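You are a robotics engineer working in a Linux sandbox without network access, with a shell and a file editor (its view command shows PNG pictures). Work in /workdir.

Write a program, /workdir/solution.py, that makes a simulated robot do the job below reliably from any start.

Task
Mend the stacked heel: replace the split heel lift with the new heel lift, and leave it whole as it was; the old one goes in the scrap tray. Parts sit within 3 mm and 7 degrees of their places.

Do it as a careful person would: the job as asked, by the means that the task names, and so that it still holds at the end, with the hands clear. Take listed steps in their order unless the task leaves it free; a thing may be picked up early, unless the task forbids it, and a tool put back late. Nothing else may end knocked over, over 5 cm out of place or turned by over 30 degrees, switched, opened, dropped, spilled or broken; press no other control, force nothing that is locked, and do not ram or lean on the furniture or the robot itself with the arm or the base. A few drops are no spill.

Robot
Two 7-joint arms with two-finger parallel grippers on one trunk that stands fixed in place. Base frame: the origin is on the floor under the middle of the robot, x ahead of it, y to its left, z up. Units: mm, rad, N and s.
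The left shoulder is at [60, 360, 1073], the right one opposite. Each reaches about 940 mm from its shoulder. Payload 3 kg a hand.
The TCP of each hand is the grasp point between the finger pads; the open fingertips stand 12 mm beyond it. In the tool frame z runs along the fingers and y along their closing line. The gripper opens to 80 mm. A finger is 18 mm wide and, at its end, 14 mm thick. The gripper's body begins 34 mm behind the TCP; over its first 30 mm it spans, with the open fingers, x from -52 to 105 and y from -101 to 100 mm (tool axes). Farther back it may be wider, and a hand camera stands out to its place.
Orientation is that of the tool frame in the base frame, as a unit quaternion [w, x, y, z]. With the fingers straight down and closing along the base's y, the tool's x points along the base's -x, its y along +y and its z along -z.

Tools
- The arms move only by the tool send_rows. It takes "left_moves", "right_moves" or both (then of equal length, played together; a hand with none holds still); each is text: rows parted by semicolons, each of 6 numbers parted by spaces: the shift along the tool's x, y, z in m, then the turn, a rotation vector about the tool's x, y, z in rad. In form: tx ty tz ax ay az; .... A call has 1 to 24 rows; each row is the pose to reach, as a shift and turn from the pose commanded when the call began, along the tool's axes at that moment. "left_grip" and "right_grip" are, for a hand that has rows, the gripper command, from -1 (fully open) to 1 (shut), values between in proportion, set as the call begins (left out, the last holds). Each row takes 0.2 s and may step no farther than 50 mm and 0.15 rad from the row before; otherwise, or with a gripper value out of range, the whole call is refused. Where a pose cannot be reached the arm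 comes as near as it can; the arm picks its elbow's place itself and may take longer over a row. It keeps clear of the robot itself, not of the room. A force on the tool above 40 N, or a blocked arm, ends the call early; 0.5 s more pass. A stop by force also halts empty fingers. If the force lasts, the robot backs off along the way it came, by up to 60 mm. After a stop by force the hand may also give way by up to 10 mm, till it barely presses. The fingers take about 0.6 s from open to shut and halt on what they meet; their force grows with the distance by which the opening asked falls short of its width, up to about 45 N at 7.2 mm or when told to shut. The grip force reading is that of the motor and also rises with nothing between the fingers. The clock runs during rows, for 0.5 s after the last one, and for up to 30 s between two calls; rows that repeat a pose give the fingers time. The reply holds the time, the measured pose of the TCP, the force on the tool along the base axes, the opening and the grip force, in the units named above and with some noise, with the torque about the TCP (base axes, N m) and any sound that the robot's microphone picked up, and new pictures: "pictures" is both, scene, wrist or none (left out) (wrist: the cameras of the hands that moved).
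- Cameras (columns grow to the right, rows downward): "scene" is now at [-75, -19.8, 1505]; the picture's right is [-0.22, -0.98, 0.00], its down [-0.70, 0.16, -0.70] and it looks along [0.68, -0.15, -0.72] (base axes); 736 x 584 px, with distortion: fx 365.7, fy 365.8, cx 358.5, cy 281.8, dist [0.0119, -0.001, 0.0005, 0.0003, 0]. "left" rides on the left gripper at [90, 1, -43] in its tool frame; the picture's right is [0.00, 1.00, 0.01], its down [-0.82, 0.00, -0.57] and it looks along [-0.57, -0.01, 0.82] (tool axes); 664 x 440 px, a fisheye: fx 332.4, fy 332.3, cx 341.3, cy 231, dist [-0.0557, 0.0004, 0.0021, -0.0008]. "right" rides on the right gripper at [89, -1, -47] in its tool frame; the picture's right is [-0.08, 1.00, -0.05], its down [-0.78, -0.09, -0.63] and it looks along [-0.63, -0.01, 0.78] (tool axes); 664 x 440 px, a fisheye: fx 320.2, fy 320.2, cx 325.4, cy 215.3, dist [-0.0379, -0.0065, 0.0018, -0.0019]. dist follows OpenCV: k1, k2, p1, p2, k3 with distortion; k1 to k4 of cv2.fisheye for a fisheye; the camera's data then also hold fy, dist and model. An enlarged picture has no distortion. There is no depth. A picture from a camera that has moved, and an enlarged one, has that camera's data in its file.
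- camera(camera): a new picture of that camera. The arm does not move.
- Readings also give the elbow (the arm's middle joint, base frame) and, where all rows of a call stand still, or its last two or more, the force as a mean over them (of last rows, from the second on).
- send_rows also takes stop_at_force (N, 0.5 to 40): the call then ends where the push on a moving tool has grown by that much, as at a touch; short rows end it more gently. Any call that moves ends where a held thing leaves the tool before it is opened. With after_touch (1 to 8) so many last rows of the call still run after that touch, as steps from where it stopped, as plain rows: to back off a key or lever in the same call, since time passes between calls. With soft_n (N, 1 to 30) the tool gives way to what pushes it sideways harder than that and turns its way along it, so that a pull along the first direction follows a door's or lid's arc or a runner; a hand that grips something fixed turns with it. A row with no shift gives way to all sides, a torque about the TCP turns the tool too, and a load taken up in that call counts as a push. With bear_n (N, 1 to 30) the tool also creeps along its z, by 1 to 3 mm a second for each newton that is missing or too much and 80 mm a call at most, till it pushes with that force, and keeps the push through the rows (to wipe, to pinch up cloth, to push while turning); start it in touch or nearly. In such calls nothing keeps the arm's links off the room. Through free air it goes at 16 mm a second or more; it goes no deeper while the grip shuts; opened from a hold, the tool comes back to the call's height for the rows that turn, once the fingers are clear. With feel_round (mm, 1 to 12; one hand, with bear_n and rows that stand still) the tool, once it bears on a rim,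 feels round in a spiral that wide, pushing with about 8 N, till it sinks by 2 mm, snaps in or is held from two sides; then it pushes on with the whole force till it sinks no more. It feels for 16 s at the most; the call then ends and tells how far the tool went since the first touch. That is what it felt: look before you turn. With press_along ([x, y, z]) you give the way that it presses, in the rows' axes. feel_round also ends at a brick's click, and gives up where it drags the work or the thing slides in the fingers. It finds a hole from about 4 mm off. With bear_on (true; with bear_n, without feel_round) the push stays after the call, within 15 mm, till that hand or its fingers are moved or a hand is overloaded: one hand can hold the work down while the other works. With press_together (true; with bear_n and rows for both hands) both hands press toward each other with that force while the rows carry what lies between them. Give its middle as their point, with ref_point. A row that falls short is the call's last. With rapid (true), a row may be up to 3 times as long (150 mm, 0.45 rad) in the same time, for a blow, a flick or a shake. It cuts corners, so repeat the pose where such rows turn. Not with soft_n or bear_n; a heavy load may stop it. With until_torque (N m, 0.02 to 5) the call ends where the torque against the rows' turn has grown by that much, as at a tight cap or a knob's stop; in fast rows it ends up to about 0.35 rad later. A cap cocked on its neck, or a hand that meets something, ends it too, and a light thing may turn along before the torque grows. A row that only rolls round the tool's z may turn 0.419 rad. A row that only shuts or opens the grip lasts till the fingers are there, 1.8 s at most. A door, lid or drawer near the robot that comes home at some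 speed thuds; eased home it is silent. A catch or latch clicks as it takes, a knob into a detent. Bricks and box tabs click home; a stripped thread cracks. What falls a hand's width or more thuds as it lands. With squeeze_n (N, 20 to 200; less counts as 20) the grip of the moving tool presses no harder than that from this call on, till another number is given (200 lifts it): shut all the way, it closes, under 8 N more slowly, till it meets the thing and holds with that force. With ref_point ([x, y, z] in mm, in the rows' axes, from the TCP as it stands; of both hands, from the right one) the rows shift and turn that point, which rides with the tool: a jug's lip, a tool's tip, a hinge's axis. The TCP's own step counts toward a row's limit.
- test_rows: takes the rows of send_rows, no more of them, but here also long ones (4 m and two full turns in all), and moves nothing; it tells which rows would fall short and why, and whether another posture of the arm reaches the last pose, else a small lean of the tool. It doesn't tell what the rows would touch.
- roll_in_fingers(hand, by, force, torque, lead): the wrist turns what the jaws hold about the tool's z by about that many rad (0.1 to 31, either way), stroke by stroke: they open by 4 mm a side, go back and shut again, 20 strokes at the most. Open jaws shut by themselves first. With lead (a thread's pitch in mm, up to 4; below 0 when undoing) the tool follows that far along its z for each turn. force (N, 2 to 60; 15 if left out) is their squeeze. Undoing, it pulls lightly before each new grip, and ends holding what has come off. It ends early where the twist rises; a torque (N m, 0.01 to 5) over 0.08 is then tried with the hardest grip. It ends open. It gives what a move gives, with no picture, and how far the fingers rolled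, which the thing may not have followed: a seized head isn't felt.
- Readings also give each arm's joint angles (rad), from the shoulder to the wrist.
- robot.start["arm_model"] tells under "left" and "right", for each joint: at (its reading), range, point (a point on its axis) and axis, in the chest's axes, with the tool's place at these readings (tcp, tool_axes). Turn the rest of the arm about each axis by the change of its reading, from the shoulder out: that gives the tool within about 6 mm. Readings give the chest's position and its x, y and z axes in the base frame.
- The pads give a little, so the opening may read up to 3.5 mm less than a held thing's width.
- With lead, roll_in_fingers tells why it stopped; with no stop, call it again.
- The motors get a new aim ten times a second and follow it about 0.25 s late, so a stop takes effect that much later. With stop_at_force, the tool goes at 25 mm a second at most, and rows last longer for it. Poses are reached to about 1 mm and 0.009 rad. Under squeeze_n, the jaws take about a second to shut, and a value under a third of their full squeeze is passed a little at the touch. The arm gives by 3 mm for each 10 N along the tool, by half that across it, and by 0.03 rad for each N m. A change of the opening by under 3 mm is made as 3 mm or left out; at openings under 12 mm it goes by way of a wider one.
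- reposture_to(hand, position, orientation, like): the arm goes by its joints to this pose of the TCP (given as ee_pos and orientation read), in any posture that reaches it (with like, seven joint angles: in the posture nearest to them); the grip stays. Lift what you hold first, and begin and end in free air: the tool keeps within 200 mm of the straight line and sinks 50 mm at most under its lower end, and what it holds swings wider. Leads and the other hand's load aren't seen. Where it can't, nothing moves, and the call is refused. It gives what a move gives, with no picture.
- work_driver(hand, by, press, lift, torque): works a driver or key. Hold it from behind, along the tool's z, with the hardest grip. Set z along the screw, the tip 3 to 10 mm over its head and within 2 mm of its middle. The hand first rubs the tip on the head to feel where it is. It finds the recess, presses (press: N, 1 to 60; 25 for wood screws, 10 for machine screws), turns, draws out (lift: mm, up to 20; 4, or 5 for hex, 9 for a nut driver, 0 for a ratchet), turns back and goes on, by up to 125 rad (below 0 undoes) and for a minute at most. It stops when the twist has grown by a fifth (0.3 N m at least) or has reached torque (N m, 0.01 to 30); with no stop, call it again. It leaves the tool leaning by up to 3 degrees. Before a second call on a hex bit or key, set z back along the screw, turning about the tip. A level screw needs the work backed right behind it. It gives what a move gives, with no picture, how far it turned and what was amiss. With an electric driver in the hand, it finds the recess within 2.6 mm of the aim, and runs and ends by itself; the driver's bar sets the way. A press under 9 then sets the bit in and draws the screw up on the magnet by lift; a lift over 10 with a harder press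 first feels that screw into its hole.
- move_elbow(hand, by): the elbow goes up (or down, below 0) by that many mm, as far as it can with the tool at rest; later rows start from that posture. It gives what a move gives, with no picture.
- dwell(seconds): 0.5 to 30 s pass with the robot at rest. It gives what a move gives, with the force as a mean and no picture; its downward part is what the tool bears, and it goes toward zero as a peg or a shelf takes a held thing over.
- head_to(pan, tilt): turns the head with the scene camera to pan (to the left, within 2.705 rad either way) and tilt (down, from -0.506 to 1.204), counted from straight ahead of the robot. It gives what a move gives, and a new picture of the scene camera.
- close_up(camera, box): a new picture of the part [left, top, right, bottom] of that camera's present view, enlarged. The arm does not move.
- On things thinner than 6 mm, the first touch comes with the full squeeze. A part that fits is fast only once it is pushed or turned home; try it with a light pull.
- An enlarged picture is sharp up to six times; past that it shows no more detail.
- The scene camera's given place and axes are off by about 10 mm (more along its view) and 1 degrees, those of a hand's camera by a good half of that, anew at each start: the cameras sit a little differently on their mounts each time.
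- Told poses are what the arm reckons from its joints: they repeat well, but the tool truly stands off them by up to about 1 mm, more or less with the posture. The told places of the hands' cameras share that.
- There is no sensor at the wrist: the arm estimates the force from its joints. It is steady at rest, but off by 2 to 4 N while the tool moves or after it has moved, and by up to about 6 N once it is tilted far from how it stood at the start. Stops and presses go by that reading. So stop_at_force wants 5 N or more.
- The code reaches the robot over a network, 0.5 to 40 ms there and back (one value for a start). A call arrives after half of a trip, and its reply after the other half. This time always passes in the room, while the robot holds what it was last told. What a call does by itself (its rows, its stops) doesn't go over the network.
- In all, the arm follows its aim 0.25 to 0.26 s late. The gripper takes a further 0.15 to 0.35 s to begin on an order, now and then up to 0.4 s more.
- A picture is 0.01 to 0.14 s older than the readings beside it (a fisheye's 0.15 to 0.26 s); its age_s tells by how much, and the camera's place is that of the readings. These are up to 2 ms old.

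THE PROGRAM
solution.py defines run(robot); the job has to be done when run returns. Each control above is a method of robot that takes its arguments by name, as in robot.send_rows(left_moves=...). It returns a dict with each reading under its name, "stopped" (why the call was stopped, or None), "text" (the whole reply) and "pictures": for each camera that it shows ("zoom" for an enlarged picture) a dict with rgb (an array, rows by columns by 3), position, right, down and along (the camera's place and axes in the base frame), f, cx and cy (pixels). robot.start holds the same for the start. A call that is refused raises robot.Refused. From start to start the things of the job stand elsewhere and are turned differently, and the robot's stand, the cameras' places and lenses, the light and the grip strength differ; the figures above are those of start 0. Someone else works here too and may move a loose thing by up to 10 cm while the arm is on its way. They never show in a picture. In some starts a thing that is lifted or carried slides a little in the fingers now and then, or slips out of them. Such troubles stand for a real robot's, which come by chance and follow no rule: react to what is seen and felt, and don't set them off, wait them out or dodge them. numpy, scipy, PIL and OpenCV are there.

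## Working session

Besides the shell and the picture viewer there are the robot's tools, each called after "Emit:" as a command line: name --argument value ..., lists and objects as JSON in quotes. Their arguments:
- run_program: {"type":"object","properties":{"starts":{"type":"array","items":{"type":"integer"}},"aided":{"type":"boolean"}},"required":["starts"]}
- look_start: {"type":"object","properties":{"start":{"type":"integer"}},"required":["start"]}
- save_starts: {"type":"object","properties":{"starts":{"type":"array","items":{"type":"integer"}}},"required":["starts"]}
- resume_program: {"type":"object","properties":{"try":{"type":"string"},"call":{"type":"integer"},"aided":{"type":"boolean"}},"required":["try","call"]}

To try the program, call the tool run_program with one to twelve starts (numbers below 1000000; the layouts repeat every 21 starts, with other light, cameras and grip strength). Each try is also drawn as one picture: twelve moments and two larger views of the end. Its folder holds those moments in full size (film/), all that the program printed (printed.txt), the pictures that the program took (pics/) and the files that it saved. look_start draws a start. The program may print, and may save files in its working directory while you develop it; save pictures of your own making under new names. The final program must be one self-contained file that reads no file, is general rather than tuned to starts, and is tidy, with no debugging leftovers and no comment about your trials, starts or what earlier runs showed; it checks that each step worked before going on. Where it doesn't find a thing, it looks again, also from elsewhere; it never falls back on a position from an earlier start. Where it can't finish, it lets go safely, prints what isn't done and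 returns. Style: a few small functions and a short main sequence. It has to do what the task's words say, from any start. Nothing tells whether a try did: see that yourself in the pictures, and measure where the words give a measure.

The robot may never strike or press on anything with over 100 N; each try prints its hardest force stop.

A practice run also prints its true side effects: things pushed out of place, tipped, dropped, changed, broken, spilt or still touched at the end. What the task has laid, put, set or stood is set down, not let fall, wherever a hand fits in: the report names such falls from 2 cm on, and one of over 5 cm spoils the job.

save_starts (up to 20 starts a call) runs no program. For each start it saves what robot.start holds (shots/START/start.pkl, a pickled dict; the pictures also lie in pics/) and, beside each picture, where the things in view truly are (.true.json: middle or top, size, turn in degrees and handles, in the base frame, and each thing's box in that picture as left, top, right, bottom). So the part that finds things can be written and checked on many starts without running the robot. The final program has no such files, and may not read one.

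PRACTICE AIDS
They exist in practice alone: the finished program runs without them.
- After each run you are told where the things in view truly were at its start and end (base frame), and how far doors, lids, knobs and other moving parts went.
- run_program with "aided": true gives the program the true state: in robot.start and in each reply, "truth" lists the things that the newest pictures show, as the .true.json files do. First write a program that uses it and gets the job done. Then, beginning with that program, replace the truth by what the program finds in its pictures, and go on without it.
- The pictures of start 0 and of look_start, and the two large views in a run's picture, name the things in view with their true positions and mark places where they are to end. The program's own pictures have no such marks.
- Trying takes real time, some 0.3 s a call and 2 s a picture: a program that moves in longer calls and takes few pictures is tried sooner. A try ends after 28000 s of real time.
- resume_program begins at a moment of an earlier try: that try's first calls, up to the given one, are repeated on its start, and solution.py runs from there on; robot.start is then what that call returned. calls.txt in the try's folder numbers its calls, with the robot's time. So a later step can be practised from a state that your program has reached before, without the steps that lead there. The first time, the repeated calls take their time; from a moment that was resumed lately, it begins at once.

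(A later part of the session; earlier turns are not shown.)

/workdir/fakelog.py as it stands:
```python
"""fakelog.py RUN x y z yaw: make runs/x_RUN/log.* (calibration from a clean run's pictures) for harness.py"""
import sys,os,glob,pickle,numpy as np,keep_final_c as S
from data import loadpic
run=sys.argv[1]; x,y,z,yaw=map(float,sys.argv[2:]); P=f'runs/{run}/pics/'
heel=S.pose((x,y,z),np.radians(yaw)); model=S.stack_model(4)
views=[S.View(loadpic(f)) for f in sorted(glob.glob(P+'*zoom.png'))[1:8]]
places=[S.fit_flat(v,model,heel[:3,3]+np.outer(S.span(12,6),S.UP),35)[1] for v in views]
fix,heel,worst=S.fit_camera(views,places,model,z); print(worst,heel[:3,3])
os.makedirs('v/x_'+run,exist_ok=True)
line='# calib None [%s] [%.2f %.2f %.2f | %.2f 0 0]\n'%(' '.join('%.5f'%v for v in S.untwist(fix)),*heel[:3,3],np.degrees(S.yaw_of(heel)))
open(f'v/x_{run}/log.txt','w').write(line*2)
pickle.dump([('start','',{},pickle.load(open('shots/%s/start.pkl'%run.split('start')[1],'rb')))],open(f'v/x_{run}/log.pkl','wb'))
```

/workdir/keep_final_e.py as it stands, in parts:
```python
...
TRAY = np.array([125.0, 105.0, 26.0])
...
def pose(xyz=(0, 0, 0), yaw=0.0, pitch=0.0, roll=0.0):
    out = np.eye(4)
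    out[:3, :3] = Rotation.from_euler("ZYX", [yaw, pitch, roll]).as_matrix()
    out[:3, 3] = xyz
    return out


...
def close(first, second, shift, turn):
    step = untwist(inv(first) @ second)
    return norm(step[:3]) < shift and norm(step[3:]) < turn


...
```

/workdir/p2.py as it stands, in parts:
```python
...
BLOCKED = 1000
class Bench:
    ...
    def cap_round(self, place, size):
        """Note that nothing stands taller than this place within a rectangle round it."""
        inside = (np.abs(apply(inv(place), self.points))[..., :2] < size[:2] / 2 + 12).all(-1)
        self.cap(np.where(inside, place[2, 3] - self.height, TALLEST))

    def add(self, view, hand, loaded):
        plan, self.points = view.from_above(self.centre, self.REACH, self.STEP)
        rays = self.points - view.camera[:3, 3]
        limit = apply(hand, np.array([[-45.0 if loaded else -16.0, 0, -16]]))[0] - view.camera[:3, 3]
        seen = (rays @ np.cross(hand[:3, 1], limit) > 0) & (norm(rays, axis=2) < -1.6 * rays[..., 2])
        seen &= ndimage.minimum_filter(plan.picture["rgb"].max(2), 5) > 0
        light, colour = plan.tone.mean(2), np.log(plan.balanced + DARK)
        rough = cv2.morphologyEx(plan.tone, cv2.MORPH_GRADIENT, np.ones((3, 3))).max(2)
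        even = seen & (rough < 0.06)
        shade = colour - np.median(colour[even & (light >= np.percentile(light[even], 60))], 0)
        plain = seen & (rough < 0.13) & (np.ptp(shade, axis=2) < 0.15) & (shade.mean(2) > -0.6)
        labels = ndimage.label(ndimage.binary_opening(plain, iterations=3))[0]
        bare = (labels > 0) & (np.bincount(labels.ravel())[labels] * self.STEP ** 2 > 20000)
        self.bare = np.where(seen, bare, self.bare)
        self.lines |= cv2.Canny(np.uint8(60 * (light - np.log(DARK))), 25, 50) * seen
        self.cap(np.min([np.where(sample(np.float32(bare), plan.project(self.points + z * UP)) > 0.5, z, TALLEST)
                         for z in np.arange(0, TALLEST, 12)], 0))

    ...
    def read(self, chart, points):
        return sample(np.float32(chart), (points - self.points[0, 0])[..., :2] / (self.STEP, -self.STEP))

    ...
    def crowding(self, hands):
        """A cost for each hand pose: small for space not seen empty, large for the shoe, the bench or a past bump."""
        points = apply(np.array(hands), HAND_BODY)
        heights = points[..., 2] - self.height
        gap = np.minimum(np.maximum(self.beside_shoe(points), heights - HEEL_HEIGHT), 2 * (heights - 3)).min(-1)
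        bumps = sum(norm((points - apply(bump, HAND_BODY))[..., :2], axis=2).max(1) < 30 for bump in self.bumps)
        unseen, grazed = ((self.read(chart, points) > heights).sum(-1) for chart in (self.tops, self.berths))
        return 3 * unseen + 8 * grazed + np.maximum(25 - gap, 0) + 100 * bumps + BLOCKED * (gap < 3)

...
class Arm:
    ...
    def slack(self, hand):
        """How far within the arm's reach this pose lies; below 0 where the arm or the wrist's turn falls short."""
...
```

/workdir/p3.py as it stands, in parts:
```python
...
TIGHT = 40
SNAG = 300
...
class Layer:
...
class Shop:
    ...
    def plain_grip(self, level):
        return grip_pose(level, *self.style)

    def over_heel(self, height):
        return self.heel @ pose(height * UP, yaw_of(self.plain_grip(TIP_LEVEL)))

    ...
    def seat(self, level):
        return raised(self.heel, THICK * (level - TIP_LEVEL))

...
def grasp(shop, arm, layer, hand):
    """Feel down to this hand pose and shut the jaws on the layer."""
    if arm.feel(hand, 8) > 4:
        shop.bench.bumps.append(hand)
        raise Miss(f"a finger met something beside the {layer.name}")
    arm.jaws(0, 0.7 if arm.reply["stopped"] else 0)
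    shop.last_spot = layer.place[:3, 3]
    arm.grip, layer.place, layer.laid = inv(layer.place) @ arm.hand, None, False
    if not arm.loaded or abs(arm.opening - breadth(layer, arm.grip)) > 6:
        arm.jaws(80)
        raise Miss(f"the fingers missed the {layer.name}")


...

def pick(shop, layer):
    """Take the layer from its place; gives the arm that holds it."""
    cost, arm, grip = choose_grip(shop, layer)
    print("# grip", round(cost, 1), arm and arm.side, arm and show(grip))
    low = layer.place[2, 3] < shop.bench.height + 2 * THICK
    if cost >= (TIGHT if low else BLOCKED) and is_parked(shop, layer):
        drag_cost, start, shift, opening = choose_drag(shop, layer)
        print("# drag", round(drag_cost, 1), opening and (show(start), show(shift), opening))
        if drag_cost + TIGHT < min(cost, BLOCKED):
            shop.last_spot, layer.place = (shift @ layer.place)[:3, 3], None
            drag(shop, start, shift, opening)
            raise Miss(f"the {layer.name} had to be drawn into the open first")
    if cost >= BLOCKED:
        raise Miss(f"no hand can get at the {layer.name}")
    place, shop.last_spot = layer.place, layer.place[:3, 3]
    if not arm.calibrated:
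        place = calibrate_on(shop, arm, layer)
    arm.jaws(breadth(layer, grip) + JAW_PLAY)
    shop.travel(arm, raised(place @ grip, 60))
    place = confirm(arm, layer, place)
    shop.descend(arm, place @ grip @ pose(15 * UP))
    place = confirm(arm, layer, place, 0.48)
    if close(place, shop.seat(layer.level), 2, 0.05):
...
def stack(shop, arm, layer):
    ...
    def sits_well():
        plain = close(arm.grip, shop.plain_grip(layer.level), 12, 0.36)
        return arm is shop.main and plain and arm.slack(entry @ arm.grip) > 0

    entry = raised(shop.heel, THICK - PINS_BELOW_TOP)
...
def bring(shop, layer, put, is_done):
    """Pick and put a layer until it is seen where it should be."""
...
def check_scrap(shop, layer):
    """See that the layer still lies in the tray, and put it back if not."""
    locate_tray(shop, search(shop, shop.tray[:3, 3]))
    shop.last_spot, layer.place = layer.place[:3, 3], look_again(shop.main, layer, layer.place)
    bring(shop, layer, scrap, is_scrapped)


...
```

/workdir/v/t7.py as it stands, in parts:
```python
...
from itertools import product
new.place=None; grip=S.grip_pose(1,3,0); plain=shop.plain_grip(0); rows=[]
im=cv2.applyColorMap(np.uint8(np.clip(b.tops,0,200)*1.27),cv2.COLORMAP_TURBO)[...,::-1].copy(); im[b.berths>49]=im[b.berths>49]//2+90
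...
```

View /workdir/v/a.png

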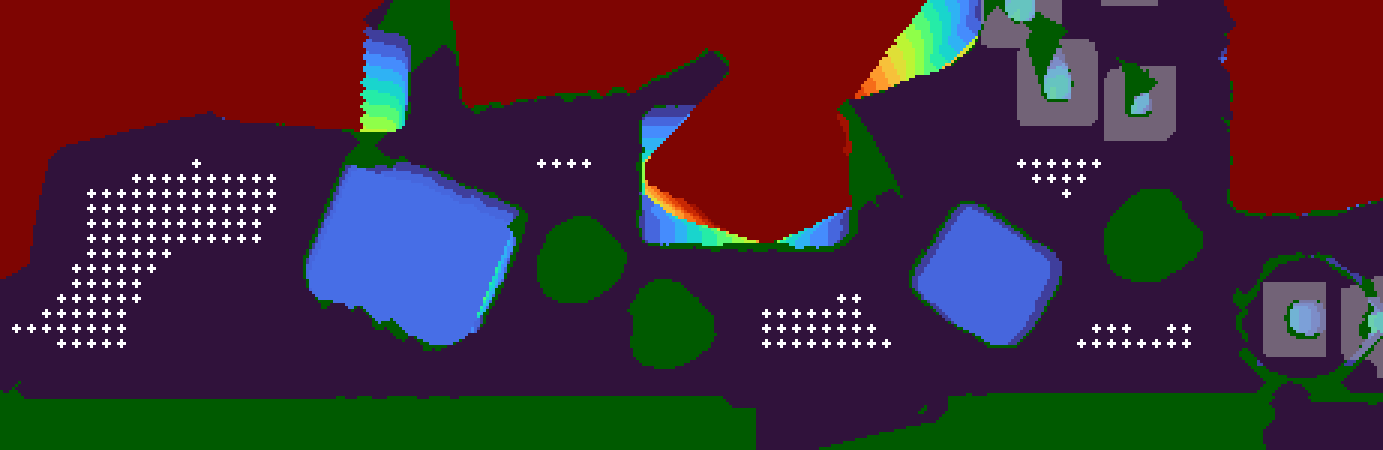

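```bash
cd /workdir && cat > v/e5.py <<'E'
def sub(f,a,b):
    t=open(f).read(); assert t.count(a)==1,(f,a,t.count(a)); open(f,'w').write(t.replace(a,b))
sub('p2.py','3 * unseen + 8 * grazed','3 * unseen + 15 * grazed')
sub('p2.py','''    def add(self, view, hand, loaded):''','''    def vacate(self, point):
        """Note that a layer has left this point, so that what was once seen bare round it is bare again."""
        self.bare |= (self.tops == 0) & (norm(self.points - point, axis=2) < 50)

    def add(self, view, hand, loaded):''')
sub('p3.py','''    shop.last_spot = layer.place[:3, 3]
    arm.grip, layer.place''','''    shop.last_spot = layer.place[:3, 3]
    shop.bench.vacate(shop.last_spot)
    arm.grip, layer.place''')
sub('p3.py','(TIGHT if low else BLOCKED)','(TIGHT if low else SNAG)')
sub('p3.py','''    def over_heel(self, height):''','''    def is_plain(self, grip, level):
        return close(grip, self.plain_grip(level), 12, 0.36)

    def over_heel(self, height):''')
sub('p3.py','''        plain = close(arm.grip, shop.plain_grip(layer.level), 12, 0.36)
        return arm is shop.main and plain and arm.slack(entry @ arm.grip) > 0
''','''        return arm is shop.main and shop.is_plain(arm.grip, layer.level) and arm.slack(entry @ arm.grip) > 0
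''')
t=open('p3.py').read()
i=t.index('def pick(shop, layer):'); j=t.index('    place, shop.last_spot = layer.place, layer.place[:3, 3]')
head=t[i:j].replace('def pick(shop, layer):','def plan_pick(shop, layer):').replace('"""Take the layer from its place; gives the arm that holds it."""','"""The arm and the grip to take the layer with; one that lies too tight is drawn into the open instead."""')
head+='''    if layer.laid and not shop.is_plain(grip, layer.level):
        shop.bench.bumps.append(layer.place @ shop.plain_grip(layer.level))
    return arm, grip


def pick(shop, layer):
    """Take the layer from its place; gives the arm that holds it."""
    arm, grip = plan_pick(shop, layer)
'''
open('p3.py','w').write(t[:i]+head+t[j:])
E
python3 v/e5.py && python3 final.py && sed -i 's/^new.place=None;/b.vacate(np.array([660,-625,729.])); new.place=None;/; s/\[:14\]/[:4]/' v/t7.py && python3 v/t7.py && OMP_NUM_THREADS=1 OPENBLAS_NUM_THREADS=1 python3 v/t5.py | cut -c1-75
python3 fakelog.py 055_start2058 723 -249 874 -90 && cat > v/body.py <<'E'
def body(shop):
    P=lambda x,y,z,w:pose((x,y,z),np.radians(w))
    l=Layer('lift 3',2); shop.last_spot=np.array([645.,30,740]); l.warmth=0.3
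    s=Layer('split',1,P(657,-7,733,-53),0.0,True)
    shop.layers=[l,Layer('t',4,P(650,-149,729,-45),0.),Layer('c',3,P(598,-224,729,-45),0.07),Layer('n',1,shop.seat(1),0.2),s]
    shop.bench.cap_round(shop.tray,TRAY)
    bring(shop,l,stack,is_stacked); check_scrap(shop,s)
E
python3 harness.py ../v/x_055_start2058 v/body.py
```

```text
unused: ['__init__', 'run']
undefined: []
long: []
1494 lines
0.9090909090909091 [720.86 -559.81 730.26 | 0.00 0.00 45.59] hand [720.00 -560.80 799.82 | 0.04 -0.04 -44.55]
[[  26  647 -609  108 -180   26    0    0]
 [  26  647 -609  108    0   26    0    0]
 [  26  647 -609  108   90   26    0    0]
 [  27  635 -621   96  -90   27    0    0]]
2013 new 28rq2 |-173,d157 c4 |-52,d68 c4 |-408,d123 c4 tray c12 lean0.00
2014 new 10 |-101,d114 c4 |-27,d62 c4 |247,d94 c4 tray c0 lean0.00
2015 new 16lq0 |-123,d181 c4lq0 |-211,d144 c4lq0 |-441,d174 c4lq0 tray c9 l
2016 new 33rq3 |-87,d97 c4 |0,d60 c4 |374,d109 c4 tray c0 lean0.00
2017 new 12 |-103,d103 c4 |-340,d138 c4 |-267,d85 c4 tray c0 lean0.00
2018 new 37p-0.30 |-82,d93 c4 |-396,d113 c4 |352,d155 c4 tray c0 lean0.00
2019 new 22rq2 |-173,d142 c4 |-96,d108 c4 |-19,d61 c4 tray c0 lean0.00
2020 new 21rq2 |-188,d169 c4 |-103,d115 c4 |-241,d96 c4 tray c0 lean0.00
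2021 new 10 |-199,d149 c4 |-112,d125 c4 |-24,d62 c4 tray c0 lean0.00
2022 no truth
2023 new 30rq2 |-173,d164 c4 |-104,d109 c4 |-255,d117 c4 tray c17 lean0.15
2024 new 15p-0.15 |-200,d167 c4 |-115,d114 c4 |-266,d94 c4 tray c4 lean0.21
2025 new 16rq2 |-158,d147 c4 |-238,d190 c4 |-424,d179 c4 tray c20 lean0.30
2026 new 10 |-167,d154 c4 |-256,d140 c4 |-98,d96 c4 tray c7 lean0.21
2027 new 34rq3p-0.15 |-165,d143 c4 |-80,d88 c4 |-207,d70 c4 tray c21 lean0.
2028 new 42 |-173,d159 c4 |-106,d89 c4 |-218,d81 c4 tray c0 lean0.00
2029 new 35rq1p-0.30 |-187,d171 c4 |-111,d122 c4 |-274,d133 c4 tray c0 lean
2030 new 18rq2 |-201,d157 c4 |-103,d115 c4 |-181,d69 c4 tray c0 lean0.00
2031 new 23 |-155,d136 c4 |-72,d79 c4 |-199,d65 c4 tray c0 lean0.00
2032 new 81rq1p0.60 |-173,d151 c4 |-285,d134 c4 |-96,d105 c4 tray c0 lean0.
2033 new 13 |-191,d152 c4 |-106,d120 c4 |-279,d148 c4 tray c4 lean0.15
2037 new 33rq3 |-88,d87 c4 |0,d61 c4 |374,d110 c4 tray c0 lean0.00
2039 new 37p-0.30 |-82,d81 c4 |-396,d114 c4 |391,d118 c4 tray c0 lean0.00
2043 new 88p0.75 |-121,d148 c4 |-223,d162 c4 |-305,d103 c4 tray c0 lean0.15
1.8966188693052572 [ 722.06693739 -246.31342286  873.9997063 ]
```

Emit:
resume_program --try "055_start2058" --call 338

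```text
start 2058: the program ran to its end; ended at 835 s after 59 calls; force stops 0; side effects: none; picture: runs/057_start2058/film.png
truly, at the start (base frame, mm): heel lift middle [723.0, -245.0, 829.0], turned -90.0 degrees; new heel lift middle [635.0, -494.0, 738.0], turned 154.0 degrees; heel lift middle [723.0, -247.0, 849.0], turned -90.0 degrees; heel lift middle [723.0, -248.0, 859.0], turned -90.0 degrees; rubber heel tip middle [723.0, -249.0, 869.0], turned -90.0 degrees; split heel lift middle [723.0, -246.0, 839.0], turned -90.0 degrees; heel scrap top [657.0, -7.0, 723.0], turned -113.0 degrees; scrap tray middle [657.0, -7.0, 732.0], turned -113.0 degrees
truly, at the end (base frame, mm): heel lift middle [723.0, -244.0, 829.0], turned -90.0 degrees; new heel lift middle [723.0, -246.0, 839.0], turned -90.0 degrees; heel lift middle [723.0, -247.0, 849.0], turned -90.0 degrees; heel lift middle [598.0, -224.0, 724.0], turned -45.0 degrees; rubber heel tip middle [650.0, -149.0, 724.0], turned -45.0 degrees; split heel lift middle [665.0, -33.0, 728.0], turned -48.0 degrees; heel scrap top [661.0, -13.0, 723.0], turned -113.0 degrees; lift rest middle [642.0, -494.0, 726.0], turned -124.0 degrees
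truly, parts that move: bobble remover power slides from 0 (shut) to 14 (open) mm: -0 at the start, -0 to -0 on the way, -0 at the end; cell charger lid turns from 0 (shut) to 105 (open) degrees: 101.8 at the start, 101.8 to 101.8 on the way, 101.8 at the end
T: the lift 3 had to be drawn into the open first
```

```bash
cd /workdir && python3 final.py && cp solution.py keep_final_f.py && for k in 1 2 3; do cp p$k.py keep_f_p$k.py; done; grep -n "print(\|open(\|show(\|truth" solution.py
```

```text
unused: ['__init__', 'run']
undefined: []
long: []
1494 lines
788:        print(f"Trying again: {why}")
1489:        print("The heel is mended.")
1491:        print(f"The heel is not mended: {why}")
```

Emit:
run_program --starts '[2076,2077,2078,2079,2080,2081,2082,2083,2084,2085,2086,2087]'

```text
start 2076: the program ran to its end; ended at 490 s after 232 calls; force stops 0; side effects: none; picture: runs/058_start2076/film.png
truly, at the start (base frame, mm): heel lift middle [674.0, -335.0, 832.0], turned -95.0 degrees; new heel lift middle [707.0, -35.0, 741.0], turned -119.0 degrees; heel lift middle [674.0, -337.0, 852.0], turned -95.0 degrees; heel lift middle [674.0, -338.0, 861.0], turned -95.0 degrees; rubber heel tip middle [674.0, -339.0, 872.0], turned -95.0 degrees; split heel lift middle [674.0, -336.0, 842.0], turned -95.0 degrees; heel scrap top [608.0, -590.0, 726.0], turned -112.0 degrees; scrap tray middle [608.0, -590.0, 735.0], turned -112.0 degrees; lift rest middle [707.0, -35.0, 729.0], turned -119.0 degrees
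truly, at the end (base frame, mm): heel lift middle [674.0, -335.0, 832.0], turned -95.0 degrees; new heel lift middle [674.0, -337.0, 842.0], turned -95.0 degrees; heel lift middle [674.0, -337.0, 852.0], turned -95.0 degrees; heel lift middle [674.0, -339.0, 861.0], turned -95.0 degrees; rubber heel tip middle [674.0, -339.0, 872.0], turned -95.0 degrees; split heel lift middle [597.0, -601.0, 731.0], turned 23.0 degrees; heel scrap top [608.0, -590.0, 726.0], turned -112.0 degrees; scrap tray middle [608.0, -590.0, 735.0], turned -112.0 degrees
truly, parts that move: battery charger switch slides from 0 (shut) to 14 (open) mm: 0 at the start, 0 to 0 on the way, 0 at the end; bobble remover power slides from 0 (shut) to 14 (open) mm: -0 at the start, -0 to -0 on the way, -0 at the end; cell charger lid turns from 0 (shut) to 105 (open) degrees: 105 at the start, 105 to 105 on the way, 105 at the end
The heel is mended.

start 2077: the program ran to its end; ended at 577 s after 258 calls; force stops 0; side effects: none; picture: runs/058_start2077/film.png
truly, at the start (base frame, mm): heel lift middle [751.0, -226.0, 839.0], turned -89.0 degrees; new heel lift middle [703.0, -574.0, 748.0], turned 24.0 degrees; heel lift middle [751.0, -228.0, 858.0], turned -89.0 degrees; heel lift middle [751.0, -229.0, 868.0], turned -89.0 degrees; rubber heel tip middle [751.0, -230.0, 879.0], turned -89.0 degrees; split heel lift middle [751.0, -227.0, 849.0], turned -89.0 degrees; heel scrap top [696.0, 22.0, 733.0], turned -84.0 degrees; scrap tray middle [696.0, 22.0, 742.0], turned -84.0 degrees; scooter battery middle [874.0, -141.0, 780.0], turned -90.0 degrees; mobile phone middle [861.0, 84.0, 733.0], turned 17.0 degrees; steamer filler cap middle [1015.0,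 -25.0, 900.0], turned -103.0 degrees
truly, at the end (base frame, mm): heel lift middle [751.0, -226.0, 839.0], turned -88.0 degrees; new heel lift middle [751.0, -227.0, 849.0], turned -89.0 degrees; heel lift middle [751.0, -228.0, 858.0], turned -89.0 degrees; heel lift middle [751.0, -229.0, 868.0], turned -88.0 degrees; rubber heel tip middle [751.0, -230.0, 879.0], turned -89.0 degrees; split heel lift middle [701.0, 21.0, 738.0], turned -144.0 degrees; heel scrap top [696.0, 22.0, 733.0], turned -84.0 degrees
truly, parts that move: bobble remover power slides from 0 (shut) to 14 (open) mm: -0 at the start, -0 to -0 on the way, -0 at the end; battery charger switch slides from 0 (shut) to 14 (open) mm: 0 at the start, 0 to 0 on the way, 0 at the end; cell charger lid turns from 0 (shut) to 105 (open) degrees: 96.4 at the start, 96.4 to 96.4 on the way, 96.4 at the end
Trying again: the right hand did not arrive (stopped in row 14 (right hand): the held thing left the tool; the commanded pose is now the measured one)
Trying again: the right hand did not arrive (stopped in row 12 (right hand): the held thing left the tool; the commanded pose is now the measured one)
Trying again: the right hand did not arrive (stopped in row 8 (right hand): the held thing left the tool; the commanded pose is now the measured one)
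The heel is mended.

start 2078: the program ran to its end; ended at 480 s after 229 calls; force stops 0; side effects: none; picture: runs/058_start2078/film.png
truly, at the start (base frame, mm): heel lift middle [778.0, -351.0, 832.0], turned -91.0 degrees; new heel lift middle [794.0, -26.0, 741.0], turned -78.0 degrees; heel lift middle [778.0, -352.0, 851.0], turned -91.0 degrees; heel lift middle [778.0, -353.0, 861.0], turned -91.0 degrees; rubber heel tip middle [778.0, -354.0, 872.0], turned -91.0 degrees; split heel lift middle [778.0, -352.0, 841.0], turned -91.0 degrees; heel scrap top [687.0, -601.0, 725.0], turned -81.0 degrees; scrap tray middle [687.0, -601.0, 734.0], turned -81.0 degrees
truly, at the end (base frame, mm): heel lift middle [778.0, -350.0, 832.0], turned -91.0 degrees; new heel lift middle [779.0, -351.0, 841.0], turned -91.0 degrees; heel lift middle [778.0, -352.0, 851.0], turned -91.0 degrees; heel lift middle [778.0, -354.0, 861.0], turned -91.0 degrees; rubber heel tip middle [778.0, -354.0, 872.0], turned -92.0 degrees; split heel lift middle [678.0, -604.0, 730.0], turned 9.0 degrees; heel scrap top [687.0, -601.0, 725.0], turned -81.0 degrees
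truly, parts that move: battery charger switch slides from 0 (shut) to 14 (open) mm: 0 at the start, 0 to 0 on the way, 0 at the end; bobble remover power slides from 0 (shut) to 14 (open) mm: 0 at the start, 0 to 0 on the way, 0 at the end; cell charger lid turns from 0 (shut) to 105 (open) degrees: 99.2 at the start, 99.2 to 99.2 on the way, 99.2 at the end
The heel is mended.

start 2079: the program ran to its end; ended at 512 s after 238 calls; force stops 0; side effects: none; picture: runs/058_start2079/film.png
truly, at the start (base frame, mm): heel lift middle [684.0, 338.0, 827.0], turned -45.0 degrees; new heel lift middle [799.0, 100.0, 736.0], turned -161.0 degrees; heel lift middle [686.0, 336.0, 847.0], turned -45.0 degrees; heel lift middle [686.0, 336.0, 857.0], turned -45.0 degrees; rubber heel tip middle [687.0, 335.0, 867.0], turned -45.0 degrees; split heel lift middle [685.0, 337.0, 837.0], turned -45.0 degrees; heel scrap top [470.0, 460.0, 721.0], turned -68.0 degrees; scrap tray middle [470.0, 460.0, 730.0], turned -68.0 degrees; mobile phone middle [521.0, 618.0, 721.0], turned 40.0 degrees
truly, at the end (base frame, mm): heel lift middle [684.0, 338.0, 827.0], turned -45.0 degrees; new heel lift middle [684.0, 337.0, 837.0], turned -45.0 degrees; heel lift middle [685.0, 336.0, 847.0], turned -45.0 degrees; heel lift middle [686.0, 335.0, 857.0], turned -45.0 degrees; rubber heel tip middle [687.0, 335.0, 867.0], turned -45.0 degrees; split heel lift middle [462.0, 459.0, 726.0], turned -7.0 degrees; heel scrap top [470.0, 460.0, 721.0], turned -68.0 degrees; scrap tray middle [470.0, 460.0, 730.0], turned -68.0 degrees; scooter battery middle [685.0, 501.0, 769.0], turned -38.0 degrees; mobile phone middle [521.0, 618.0, 721.0], turned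 40.0 degrees
truly, parts that move: battery charger switch slides from 0 (shut) to 14 (open) mm: 0 at the start, 0 to 0 on the way, 0 at the end; bobble remover power slides from 0 (shut) to 14 (open) mm: 0 at the start, 0 to 0 on the way, 0 at the end; punch lever turns from 0 (shut) to 35 (open) degrees: -0 at the start, -0 to -0 on the way, -0 at the end; label printer print button slides from 0 (shut) to 3 (open) mm: -0 at the start, -0 to -0 on the way, -0 at the end; cell charger lid turns from 0 (shut) to 105 (open) degrees: 101.9 at the start, 101.9 to 101.9 on the way, 101.9 at the end; punch ram slides from 0 (shut) to 16 (open) mm: -0 at the start, -0 to -0 on the way, -0 at the end; label printer power button slides from 0 (shut) to 3 (open) mm: -0 at the start, -0 to -0 on the way, -0 at the end
The heel is mended.

start 2080: the program ran to its end; ended at 478 s after 221 calls; force stops 0; side effects: none; picture: runs/058_start2080/film.png
truly, at the start (base frame, mm): heel lift middle [712.0, -259.0, 820.0], turned -88.0 degrees; new heel lift middle [693.0, -74.0, 730.0], turned 144.0 degrees; heel lift middle [712.0, -261.0, 840.0], turned -88.0 degrees; heel lift middle [712.0, -262.0, 850.0], turned -88.0 degrees; rubber heel tip middle [712.0, -263.0, 861.0], turned -88.0 degrees; split heel lift middle [712.0, -260.0, 830.0], turned -88.0 degrees; heel scrap top [691.0, -571.0, 714.0], turned -91.0 degrees; lift rest middle [694.0, -50.0, 718.0], turned -118.0 degrees
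truly, at the end (base frame, mm): heel lift middle [712.0, -259.0, 820.0], turned -88.0 degrees; new heel lift middle [713.0, -261.0, 830.0], turned -87.0 degrees; heel lift middle [713.0, -261.0, 840.0], turned -87.0 degrees; heel lift middle [713.0, -263.0, 850.0], turned -87.0 degrees; rubber heel tip middle [712.0, -263.0, 861.0], turned -88.0 degrees; split heel lift middle [684.0, -576.0, 719.0], turned 29.0 degrees; heel scrap top [691.0, -571.0, 714.0], turned -91.0 degrees
truly, parts that move: battery charger switch slides from 0 (shut) to 14 (open) mm: 0 at the start, 0 to 0 on the way, 0 at the end; cell charger lid turns from 0 (shut) to 105 (open) degrees: 96.2 at the start, 96.2 to 96.2 on the way, 96.2 at the end
Trying again: the lift 4 does not lie as expected
The heel is mended.

start 2081: the program ran to its end; ended at 549 s after 238 calls; force stops 0; side effects: none; picture: runs/058_start2081/film.png
truly, at the start (base frame, mm): heel lift middle [716.0, -337.0, 829.0], turned -93.0 degrees; new heel lift middle [640.0, -563.0, 738.0], turned 75.0 degrees; heel lift middle [716.0, -339.0, 849.0], turned -93.0 degrees; heel lift middle [716.0, -340.0, 858.0], turned -93.0 degrees; rubber heel tip middle [716.0, -341.0, 869.0], turned -93.0 degrees; split heel lift middle [716.0, -338.0, 839.0], turned -93.0 degrees; heel scrap top [666.0, -104.0, 723.0], turned 124.0 degrees; lift rest middle [639.0, -563.0, 726.0], turned 75.0 degrees; scrap tray middle [666.0, -104.0, 732.0], turned 124.0 degrees
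truly, at the end (base frame, mm): heel lift middle [716.0, -337.0, 829.0], turned -93.0 degrees; new heel lift middle [716.0, -338.0, 839.0], turned -94.0 degrees; heel lift middle [716.0, -339.0, 849.0], turned -94.0 degrees; heel lift middle [716.0, -340.0, 858.0], turned -93.0 degrees; rubber heel tip middle [716.0, -341.0, 869.0], turned -93.0 degrees; split heel lift middle [666.0, -105.0, 728.0], turned -146.0 degrees; heel scrap top [666.0, -104.0, 723.0], turned 124.0 degrees
truly, parts that move: battery charger switch slides from 0 (shut) to 14 (open) mm: 0 at the start, 0 to 0 on the way, 0 at the end; cell charger lid turns from 0 (shut) to 105 (open) degrees: 95.8 at the start, 95.8 to 95.8 on the way, 95.8 at the end; cordless clothes steamer power slides from 0 (shut) to 14 (open) mm: 0 at the start, 0 to 0 on the way, 0 at the end; counting money box clear button slides from 0 (shut) to 3 (open) mm: -0 at the start, -0 to -0 on the way, -0 at the end
Trying again: the right hand did not arrive (stopped in row 4 (right hand): the held thing left the tool; the commanded pose is now the measured one)
Trying again: the rubber tip had to be drawn into the open first
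The heel is mended.

start 2082: the program ran to its end; ended at 560 s after 202 calls; force stops 0; side effects: heel lift4 on the floor; picture: runs/058_start2082/film.png
truly, at the start (base frame, mm): heel lift middle [737.0, -279.0, 823.0], turned -92.0 degrees; new heel lift middle [701.0, 50.0, 733.0], turned -172.0 degrees; heel lift middle [737.0, -281.0, 843.0], turned -92.0 degrees; heel lift middle [737.0, -282.0, 853.0], turned -92.0 degrees; rubber heel tip middle [737.0, -283.0, 863.0], turned -92.0 degrees; split heel lift middle [737.0, -280.0, 833.0], turned -92.0 degrees; heel scrap top [623.0, -607.0, 717.0], turned -76.0 degrees; lift rest middle [709.0, 65.0, 720.0], turned -113.0 degrees
truly, at the end (base frame, mm): 
truly, parts that move: battery charger switch slides from 0 (shut) to 14 (open) mm: 0 at the start, 0 to 0 on the way, 0 at the end; cell charger lid turns from 0 (shut) to 105 (open) degrees: 100.3 at the start, 100.3 to 100.3 on the way, 100.3 at the end; bobble remover power slides from 0 (shut) to 14 (open) mm: -0 at the start, -0 to -0 on the way, -0 at the end
Trying again: the right hand did not arrive (stopped in row 8 (right hand): the held thing left the tool; the commanded pose is now the measured one)
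Trying again: the lift 4 was not found
Trying again: the lift 4 was not found
The heel is not mended: the lift 4 was not found

start 2083: the program ran to its end; ended at 490 s after 230 calls; force stops 0; side effects: none; picture: runs/058_start2083/film.png
truly, at the start (base frame, mm): heel lift middle [717.0, -310.0, 834.0], turned -88.0 degrees; new heel lift middle [706.0, -2.0, 743.0], turned -125.0 degrees; heel lift middle [717.0, -312.0, 854.0], turned -88.0 degrees; heel lift middle [717.0, -313.0, 864.0], turned -88.0 degrees; rubber heel tip middle [717.0, -314.0, 874.0], turned -88.0 degrees; split heel lift middle [717.0, -311.0, 844.0], turned -88.0 degrees; heel scrap top [661.0, -611.0, 728.0], turned -88.0 degrees; lift rest middle [706.0, -2.0, 731.0], turned -125.0 degrees
truly, at the end (base frame, mm): heel lift middle [716.0, -310.0, 834.0], turned -87.0 degrees; new heel lift middle [717.0, -311.0, 844.0], turned -87.0 degrees; heel lift middle [717.0, -312.0, 854.0], turned -87.0 degrees; heel lift middle [717.0, -313.0, 864.0], turned -88.0 degrees; rubber heel tip middle [717.0, -314.0, 874.0], turned -88.0 degrees; split heel lift middle [660.0, -610.0, 733.0], turned 17.0 degrees; heel scrap top [661.0, -611.0, 728.0], turned -88.0 degrees
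truly, parts that move: bobble remover power slides from 0 (shut) to 14 (open) mm: -0 at the start, -0 to -0 on the way, -0 at the end; battery charger switch slides from 0 (shut) to 14 (open) mm: 0 at the start, 0 to 0 on the way, 0 at the end; cell charger lid turns from 0 (shut) to 105 (open) degrees: 100.6 at the start, 100.6 to 100.6 on the way, 100.6 at the end
The heel is mended.

start 2084: the program ran to its end; ended at 460 s after 213 calls; force stops 0; side effects: none; picture: runs/058_start2084/film.png
truly, at the start (base frame, mm): heel lift middle [761.0, -314.0, 833.0], turned -90.0 degrees; new heel lift middle [697.0, 12.0, 742.0], turned 103.0 degrees; heel lift middle [761.0, -316.0, 853.0], turned -90.0 degrees; heel lift middle [761.0, -317.0, 863.0], turned -90.0 degrees; rubber heel tip middle [761.0, -318.0, 873.0], turned -90.0 degrees; split heel lift middle [761.0, -315.0, 843.0], turned -90.0 degrees; heel scrap top [713.0, -589.0, 727.0], turned -72.0 degrees; lift rest middle [711.0, 26.0, 730.0], turned -101.0 degrees
truly, at the end (base frame, mm): heel lift middle [761.0, -314.0, 833.0], turned -90.0 degrees; new heel lift middle [761.0, -315.0, 843.0], turned -91.0 degrees; heel lift middle [761.0, -316.0, 853.0], turned -90.0 degrees; heel lift middle [760.0, -317.0, 863.0], turned -90.0 degrees; rubber heel tip middle [761.0, -318.0, 873.0], turned -90.0 degrees; split heel lift middle [710.0, -605.0, 732.0], turned 62.0 degrees; heel scrap top [714.0, -589.0, 727.0], turned -72.0 degrees
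truly, parts that move: bobble remover power slides from 0 (shut) to 14 (open) mm: -0 at the start, -0 to -0 on the way, -0 at the end; battery charger switch slides from 0 (shut) to 14 (open) mm: 0 at the start, 0 to 0 on the way, 0 at the end; cell charger lid turns from 0 (shut) to 105 (open) degrees: 102.1 at the start, 102.1 to 102.1 on the way, 102.1 at the end
The heel is mended.

start 2085: the program ran to its end; ended at 541 s after 240 calls; force stops 0; side effects: none; picture: runs/058_start2085/film.png
truly, at the start (base frame, mm): heel lift middle [781.0, -454.0, 823.0], turned -96.0 degrees; new heel lift middle [807.0, -50.0, 732.0], turned 146.0 degrees; heel lift middle [780.0, -456.0, 843.0], turned -96.0 degrees; heel lift middle [780.0, -457.0, 852.0], turned -96.0 degrees; rubber heel tip middle [780.0, -458.0, 863.0], turned -96.0 degrees; split heel lift middle [780.0, -455.0, 833.0], turned -96.0 degrees; heel scrap top [724.0, -764.0, 717.0], turned -84.0 degrees; lift rest middle [812.0, -54.0, 720.0], turned -91.0 degrees
truly, at the end (base frame, mm): heel lift middle [781.0, -454.0, 823.0], turned -96.0 degrees; new heel lift middle [781.0, -455.0, 833.0], turned -97.0 degrees; heel lift middle [781.0, -455.0, 843.0], turned -97.0 degrees; heel lift middle [780.0, -457.0, 852.0], turned -96.0 degrees; rubber heel tip middle [780.0, -458.0, 863.0], turned -97.0 degrees; split heel lift middle [717.0, -766.0, 722.0], turned 21.0 degrees; heel scrap top [724.0, -764.0, 717.0], turned -84.0 degrees
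truly, parts that move: battery charger switch slides from 0 (shut) to 14 (open) mm: 0 at the start, 0 to 0 on the way, 0 at the end; bobble remover power slides from 0 (shut) to 14 (open) mm: 0 at the start, 0 to 0 on the way, 0 at the end; cell charger lid turns from 0 (shut) to 105 (open) degrees: 100.2 at the start, 100.2 to 100.2 on the way, 100.2 at the end
Trying again: the lift 3 does not lie as expected
The heel is mended.

start 2086: the program ran to its end; ended at 575 s after 267 calls; force stops 0; side effects: none; picture: runs/058_start2086/film.png
truly, at the start (base frame, mm): heel lift middle [712.0, 224.0, 839.0], turned -51.0 degrees; new heel lift middle [470.0, 502.0, 748.0], turned -98.0 degrees; heel lift middle [713.0, 222.0, 859.0], turned -51.0 degrees; heel lift middle [714.0, 222.0, 868.0], turned -51.0 degrees; rubber heel tip middle [714.0, 221.0, 879.0], turned -51.0 degrees; split heel lift middle [713.0, 223.0, 849.0], turned -51.0 degrees; heel scrap top [845.0, 26.0, 733.0], turned -29.0 degrees; lift rest middle [470.0, 503.0, 736.0], turned -98.0 degrees; mobile phone middle [590.0, 510.0, 733.0], turned -2.0 degrees; steamer filler cap middle [834.0, 558.0, 900.0], turned -87.0 degrees; scooter battery middle [781.0, 427.0, 780.0], turned -36.0 degrees
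truly, at the end (base frame, mm): heel lift middle [712.0, 224.0, 839.0], turned -51.0 degrees; new heel lift middle [713.0, 223.0, 849.0], turned -52.0 degrees; heel lift middle [714.0, 222.0, 859.0], turned -51.0 degrees; heel lift middle [714.0, 222.0, 868.0], turned -51.0 degrees; rubber heel tip middle [714.0, 221.0, 879.0], turned -51.0 degrees; split heel lift middle [785.0, 10.0, 738.0], turned 43.0 degrees; heel scrap top [808.0, 22.0, 733.0], turned -31.0 degrees; lift rest middle [470.0, 503.0, 736.0], turned -98.0 degrees; mobile phone middle [590.0, 510.0, 733.0], turned -2.0 degrees; coin middle [580.0, 627.0, 730.0], turned -57.0 degrees
truly, parts that move: battery charger switch slides from 0 (shut) to 14 (open) mm: 0 at the start, 0 to 0 on the way, 0 at the end; punch lever turns from 0 (shut) to 35 (open) degrees: -0 at the start, -0 to -0 on the way, -0 at the end; bobble remover power slides from 0 (shut) to 14 (open) mm: -0 at the start, -0 to -0 on the way, -0 at the end; cordless clothes steamer power slides from 0 (shut) to 14 (open) mm: 0 at the start, 0 to 0 on the way, 0 at the end; cell charger lid turns from 0 (shut) to 105 (open) degrees: 99.8 at the start, 99.8 to 99.8 on the way, 99.8 at the end
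Trying again: the scrap tray was not found
The heel is mended.

start 2087: the program ran to its end; ended at 480 s after 219 calls; force stops 0; side effects: none; picture: runs/058_start2087/film.png
truly, at the start (base frame, mm): heel lift middle [715.0, -250.0, 822.0], turned -88.0 degrees; new heel lift middle [652.0, 113.0, 731.0], turned -45.0 degrees; heel lift middle [715.0, -252.0, 842.0], turned -88.0 degrees; heel lift middle [715.0, -253.0, 852.0], turned -88.0 degrees; rubber heel tip middle [715.0, -254.0, 862.0], turned -88.0 degrees; split heel lift middle [715.0, -251.0, 832.0], turned -88.0 degrees; heel scrap top [689.0, -513.0, 716.0], turned -115.0 degrees; lift rest middle [662.0, 132.0, 719.0], turned -72.0 degrees
truly, at the end (base frame, mm): heel lift middle [715.0, -250.0, 822.0], turned -88.0 degrees; new heel lift middle [716.0, -251.0, 832.0], turned -88.0 degrees; heel lift middle [715.0, -252.0, 842.0], turned -88.0 degrees; heel lift middle [716.0, -253.0, 852.0], turned -88.0 degrees; rubber heel tip middle [715.0, -254.0, 862.0], turned -88.0 degrees; split heel lift middle [679.0, -538.0, 721.0], turned 35.0 degrees; heel scrap top [689.0, -513.0, 716.0], turned -115.0 degrees
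truly, parts that move: battery charger switch slides from 0 (shut) to 14 (open) mm: 0 at the start, 0 to 0 on the way, 0 at the end; cordless clothes steamer power slides from 0 (shut) to 14 (open) mm: 0 at the start, 0 to 0 on the way, 0 at the end; cell charger lid turns from 0 (shut) to 105 (open) degrees: 95.8 at the start, 95.8 to 95.8 on the way, 95.8 at the end; bobble remover power slides from 0 (shut) to 14 (open) mm: -0 at the start, -0 to -0 on the way, -0 at the end
Trying again: the rubber tip does not lie as expected
The heel is mended.
```

```bash
cd /workdir; cmp solution.py runs/058_start2087/solution.py && cmp solution.py keep_final_f.py && echo "solution.py is the tested file"; grep -n "^import\|^from" solution.py; grep -n "#" solution.py | grep -v "# -----"
```

```text
solution.py is the tested file
6:from contextlib import suppress
7:from dataclasses import dataclass
8:from functools import cached_property
9:from itertools import chain, product
11:import cv2
12:import numpy as np
13:from numpy.linalg import inv, norm
14:from scipy import ndimage
15:from scipy.optimize import least_squares
16:from scipy.spatial.transform import Rotation
96:# A model is an array of edge samples: point, tangent, and the normals of the two faces that meet there.
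1326:    parking_pose(shop, taker, grip_pose(layer.level, 1, 0))  # raises Miss if the taker could not set it down
```

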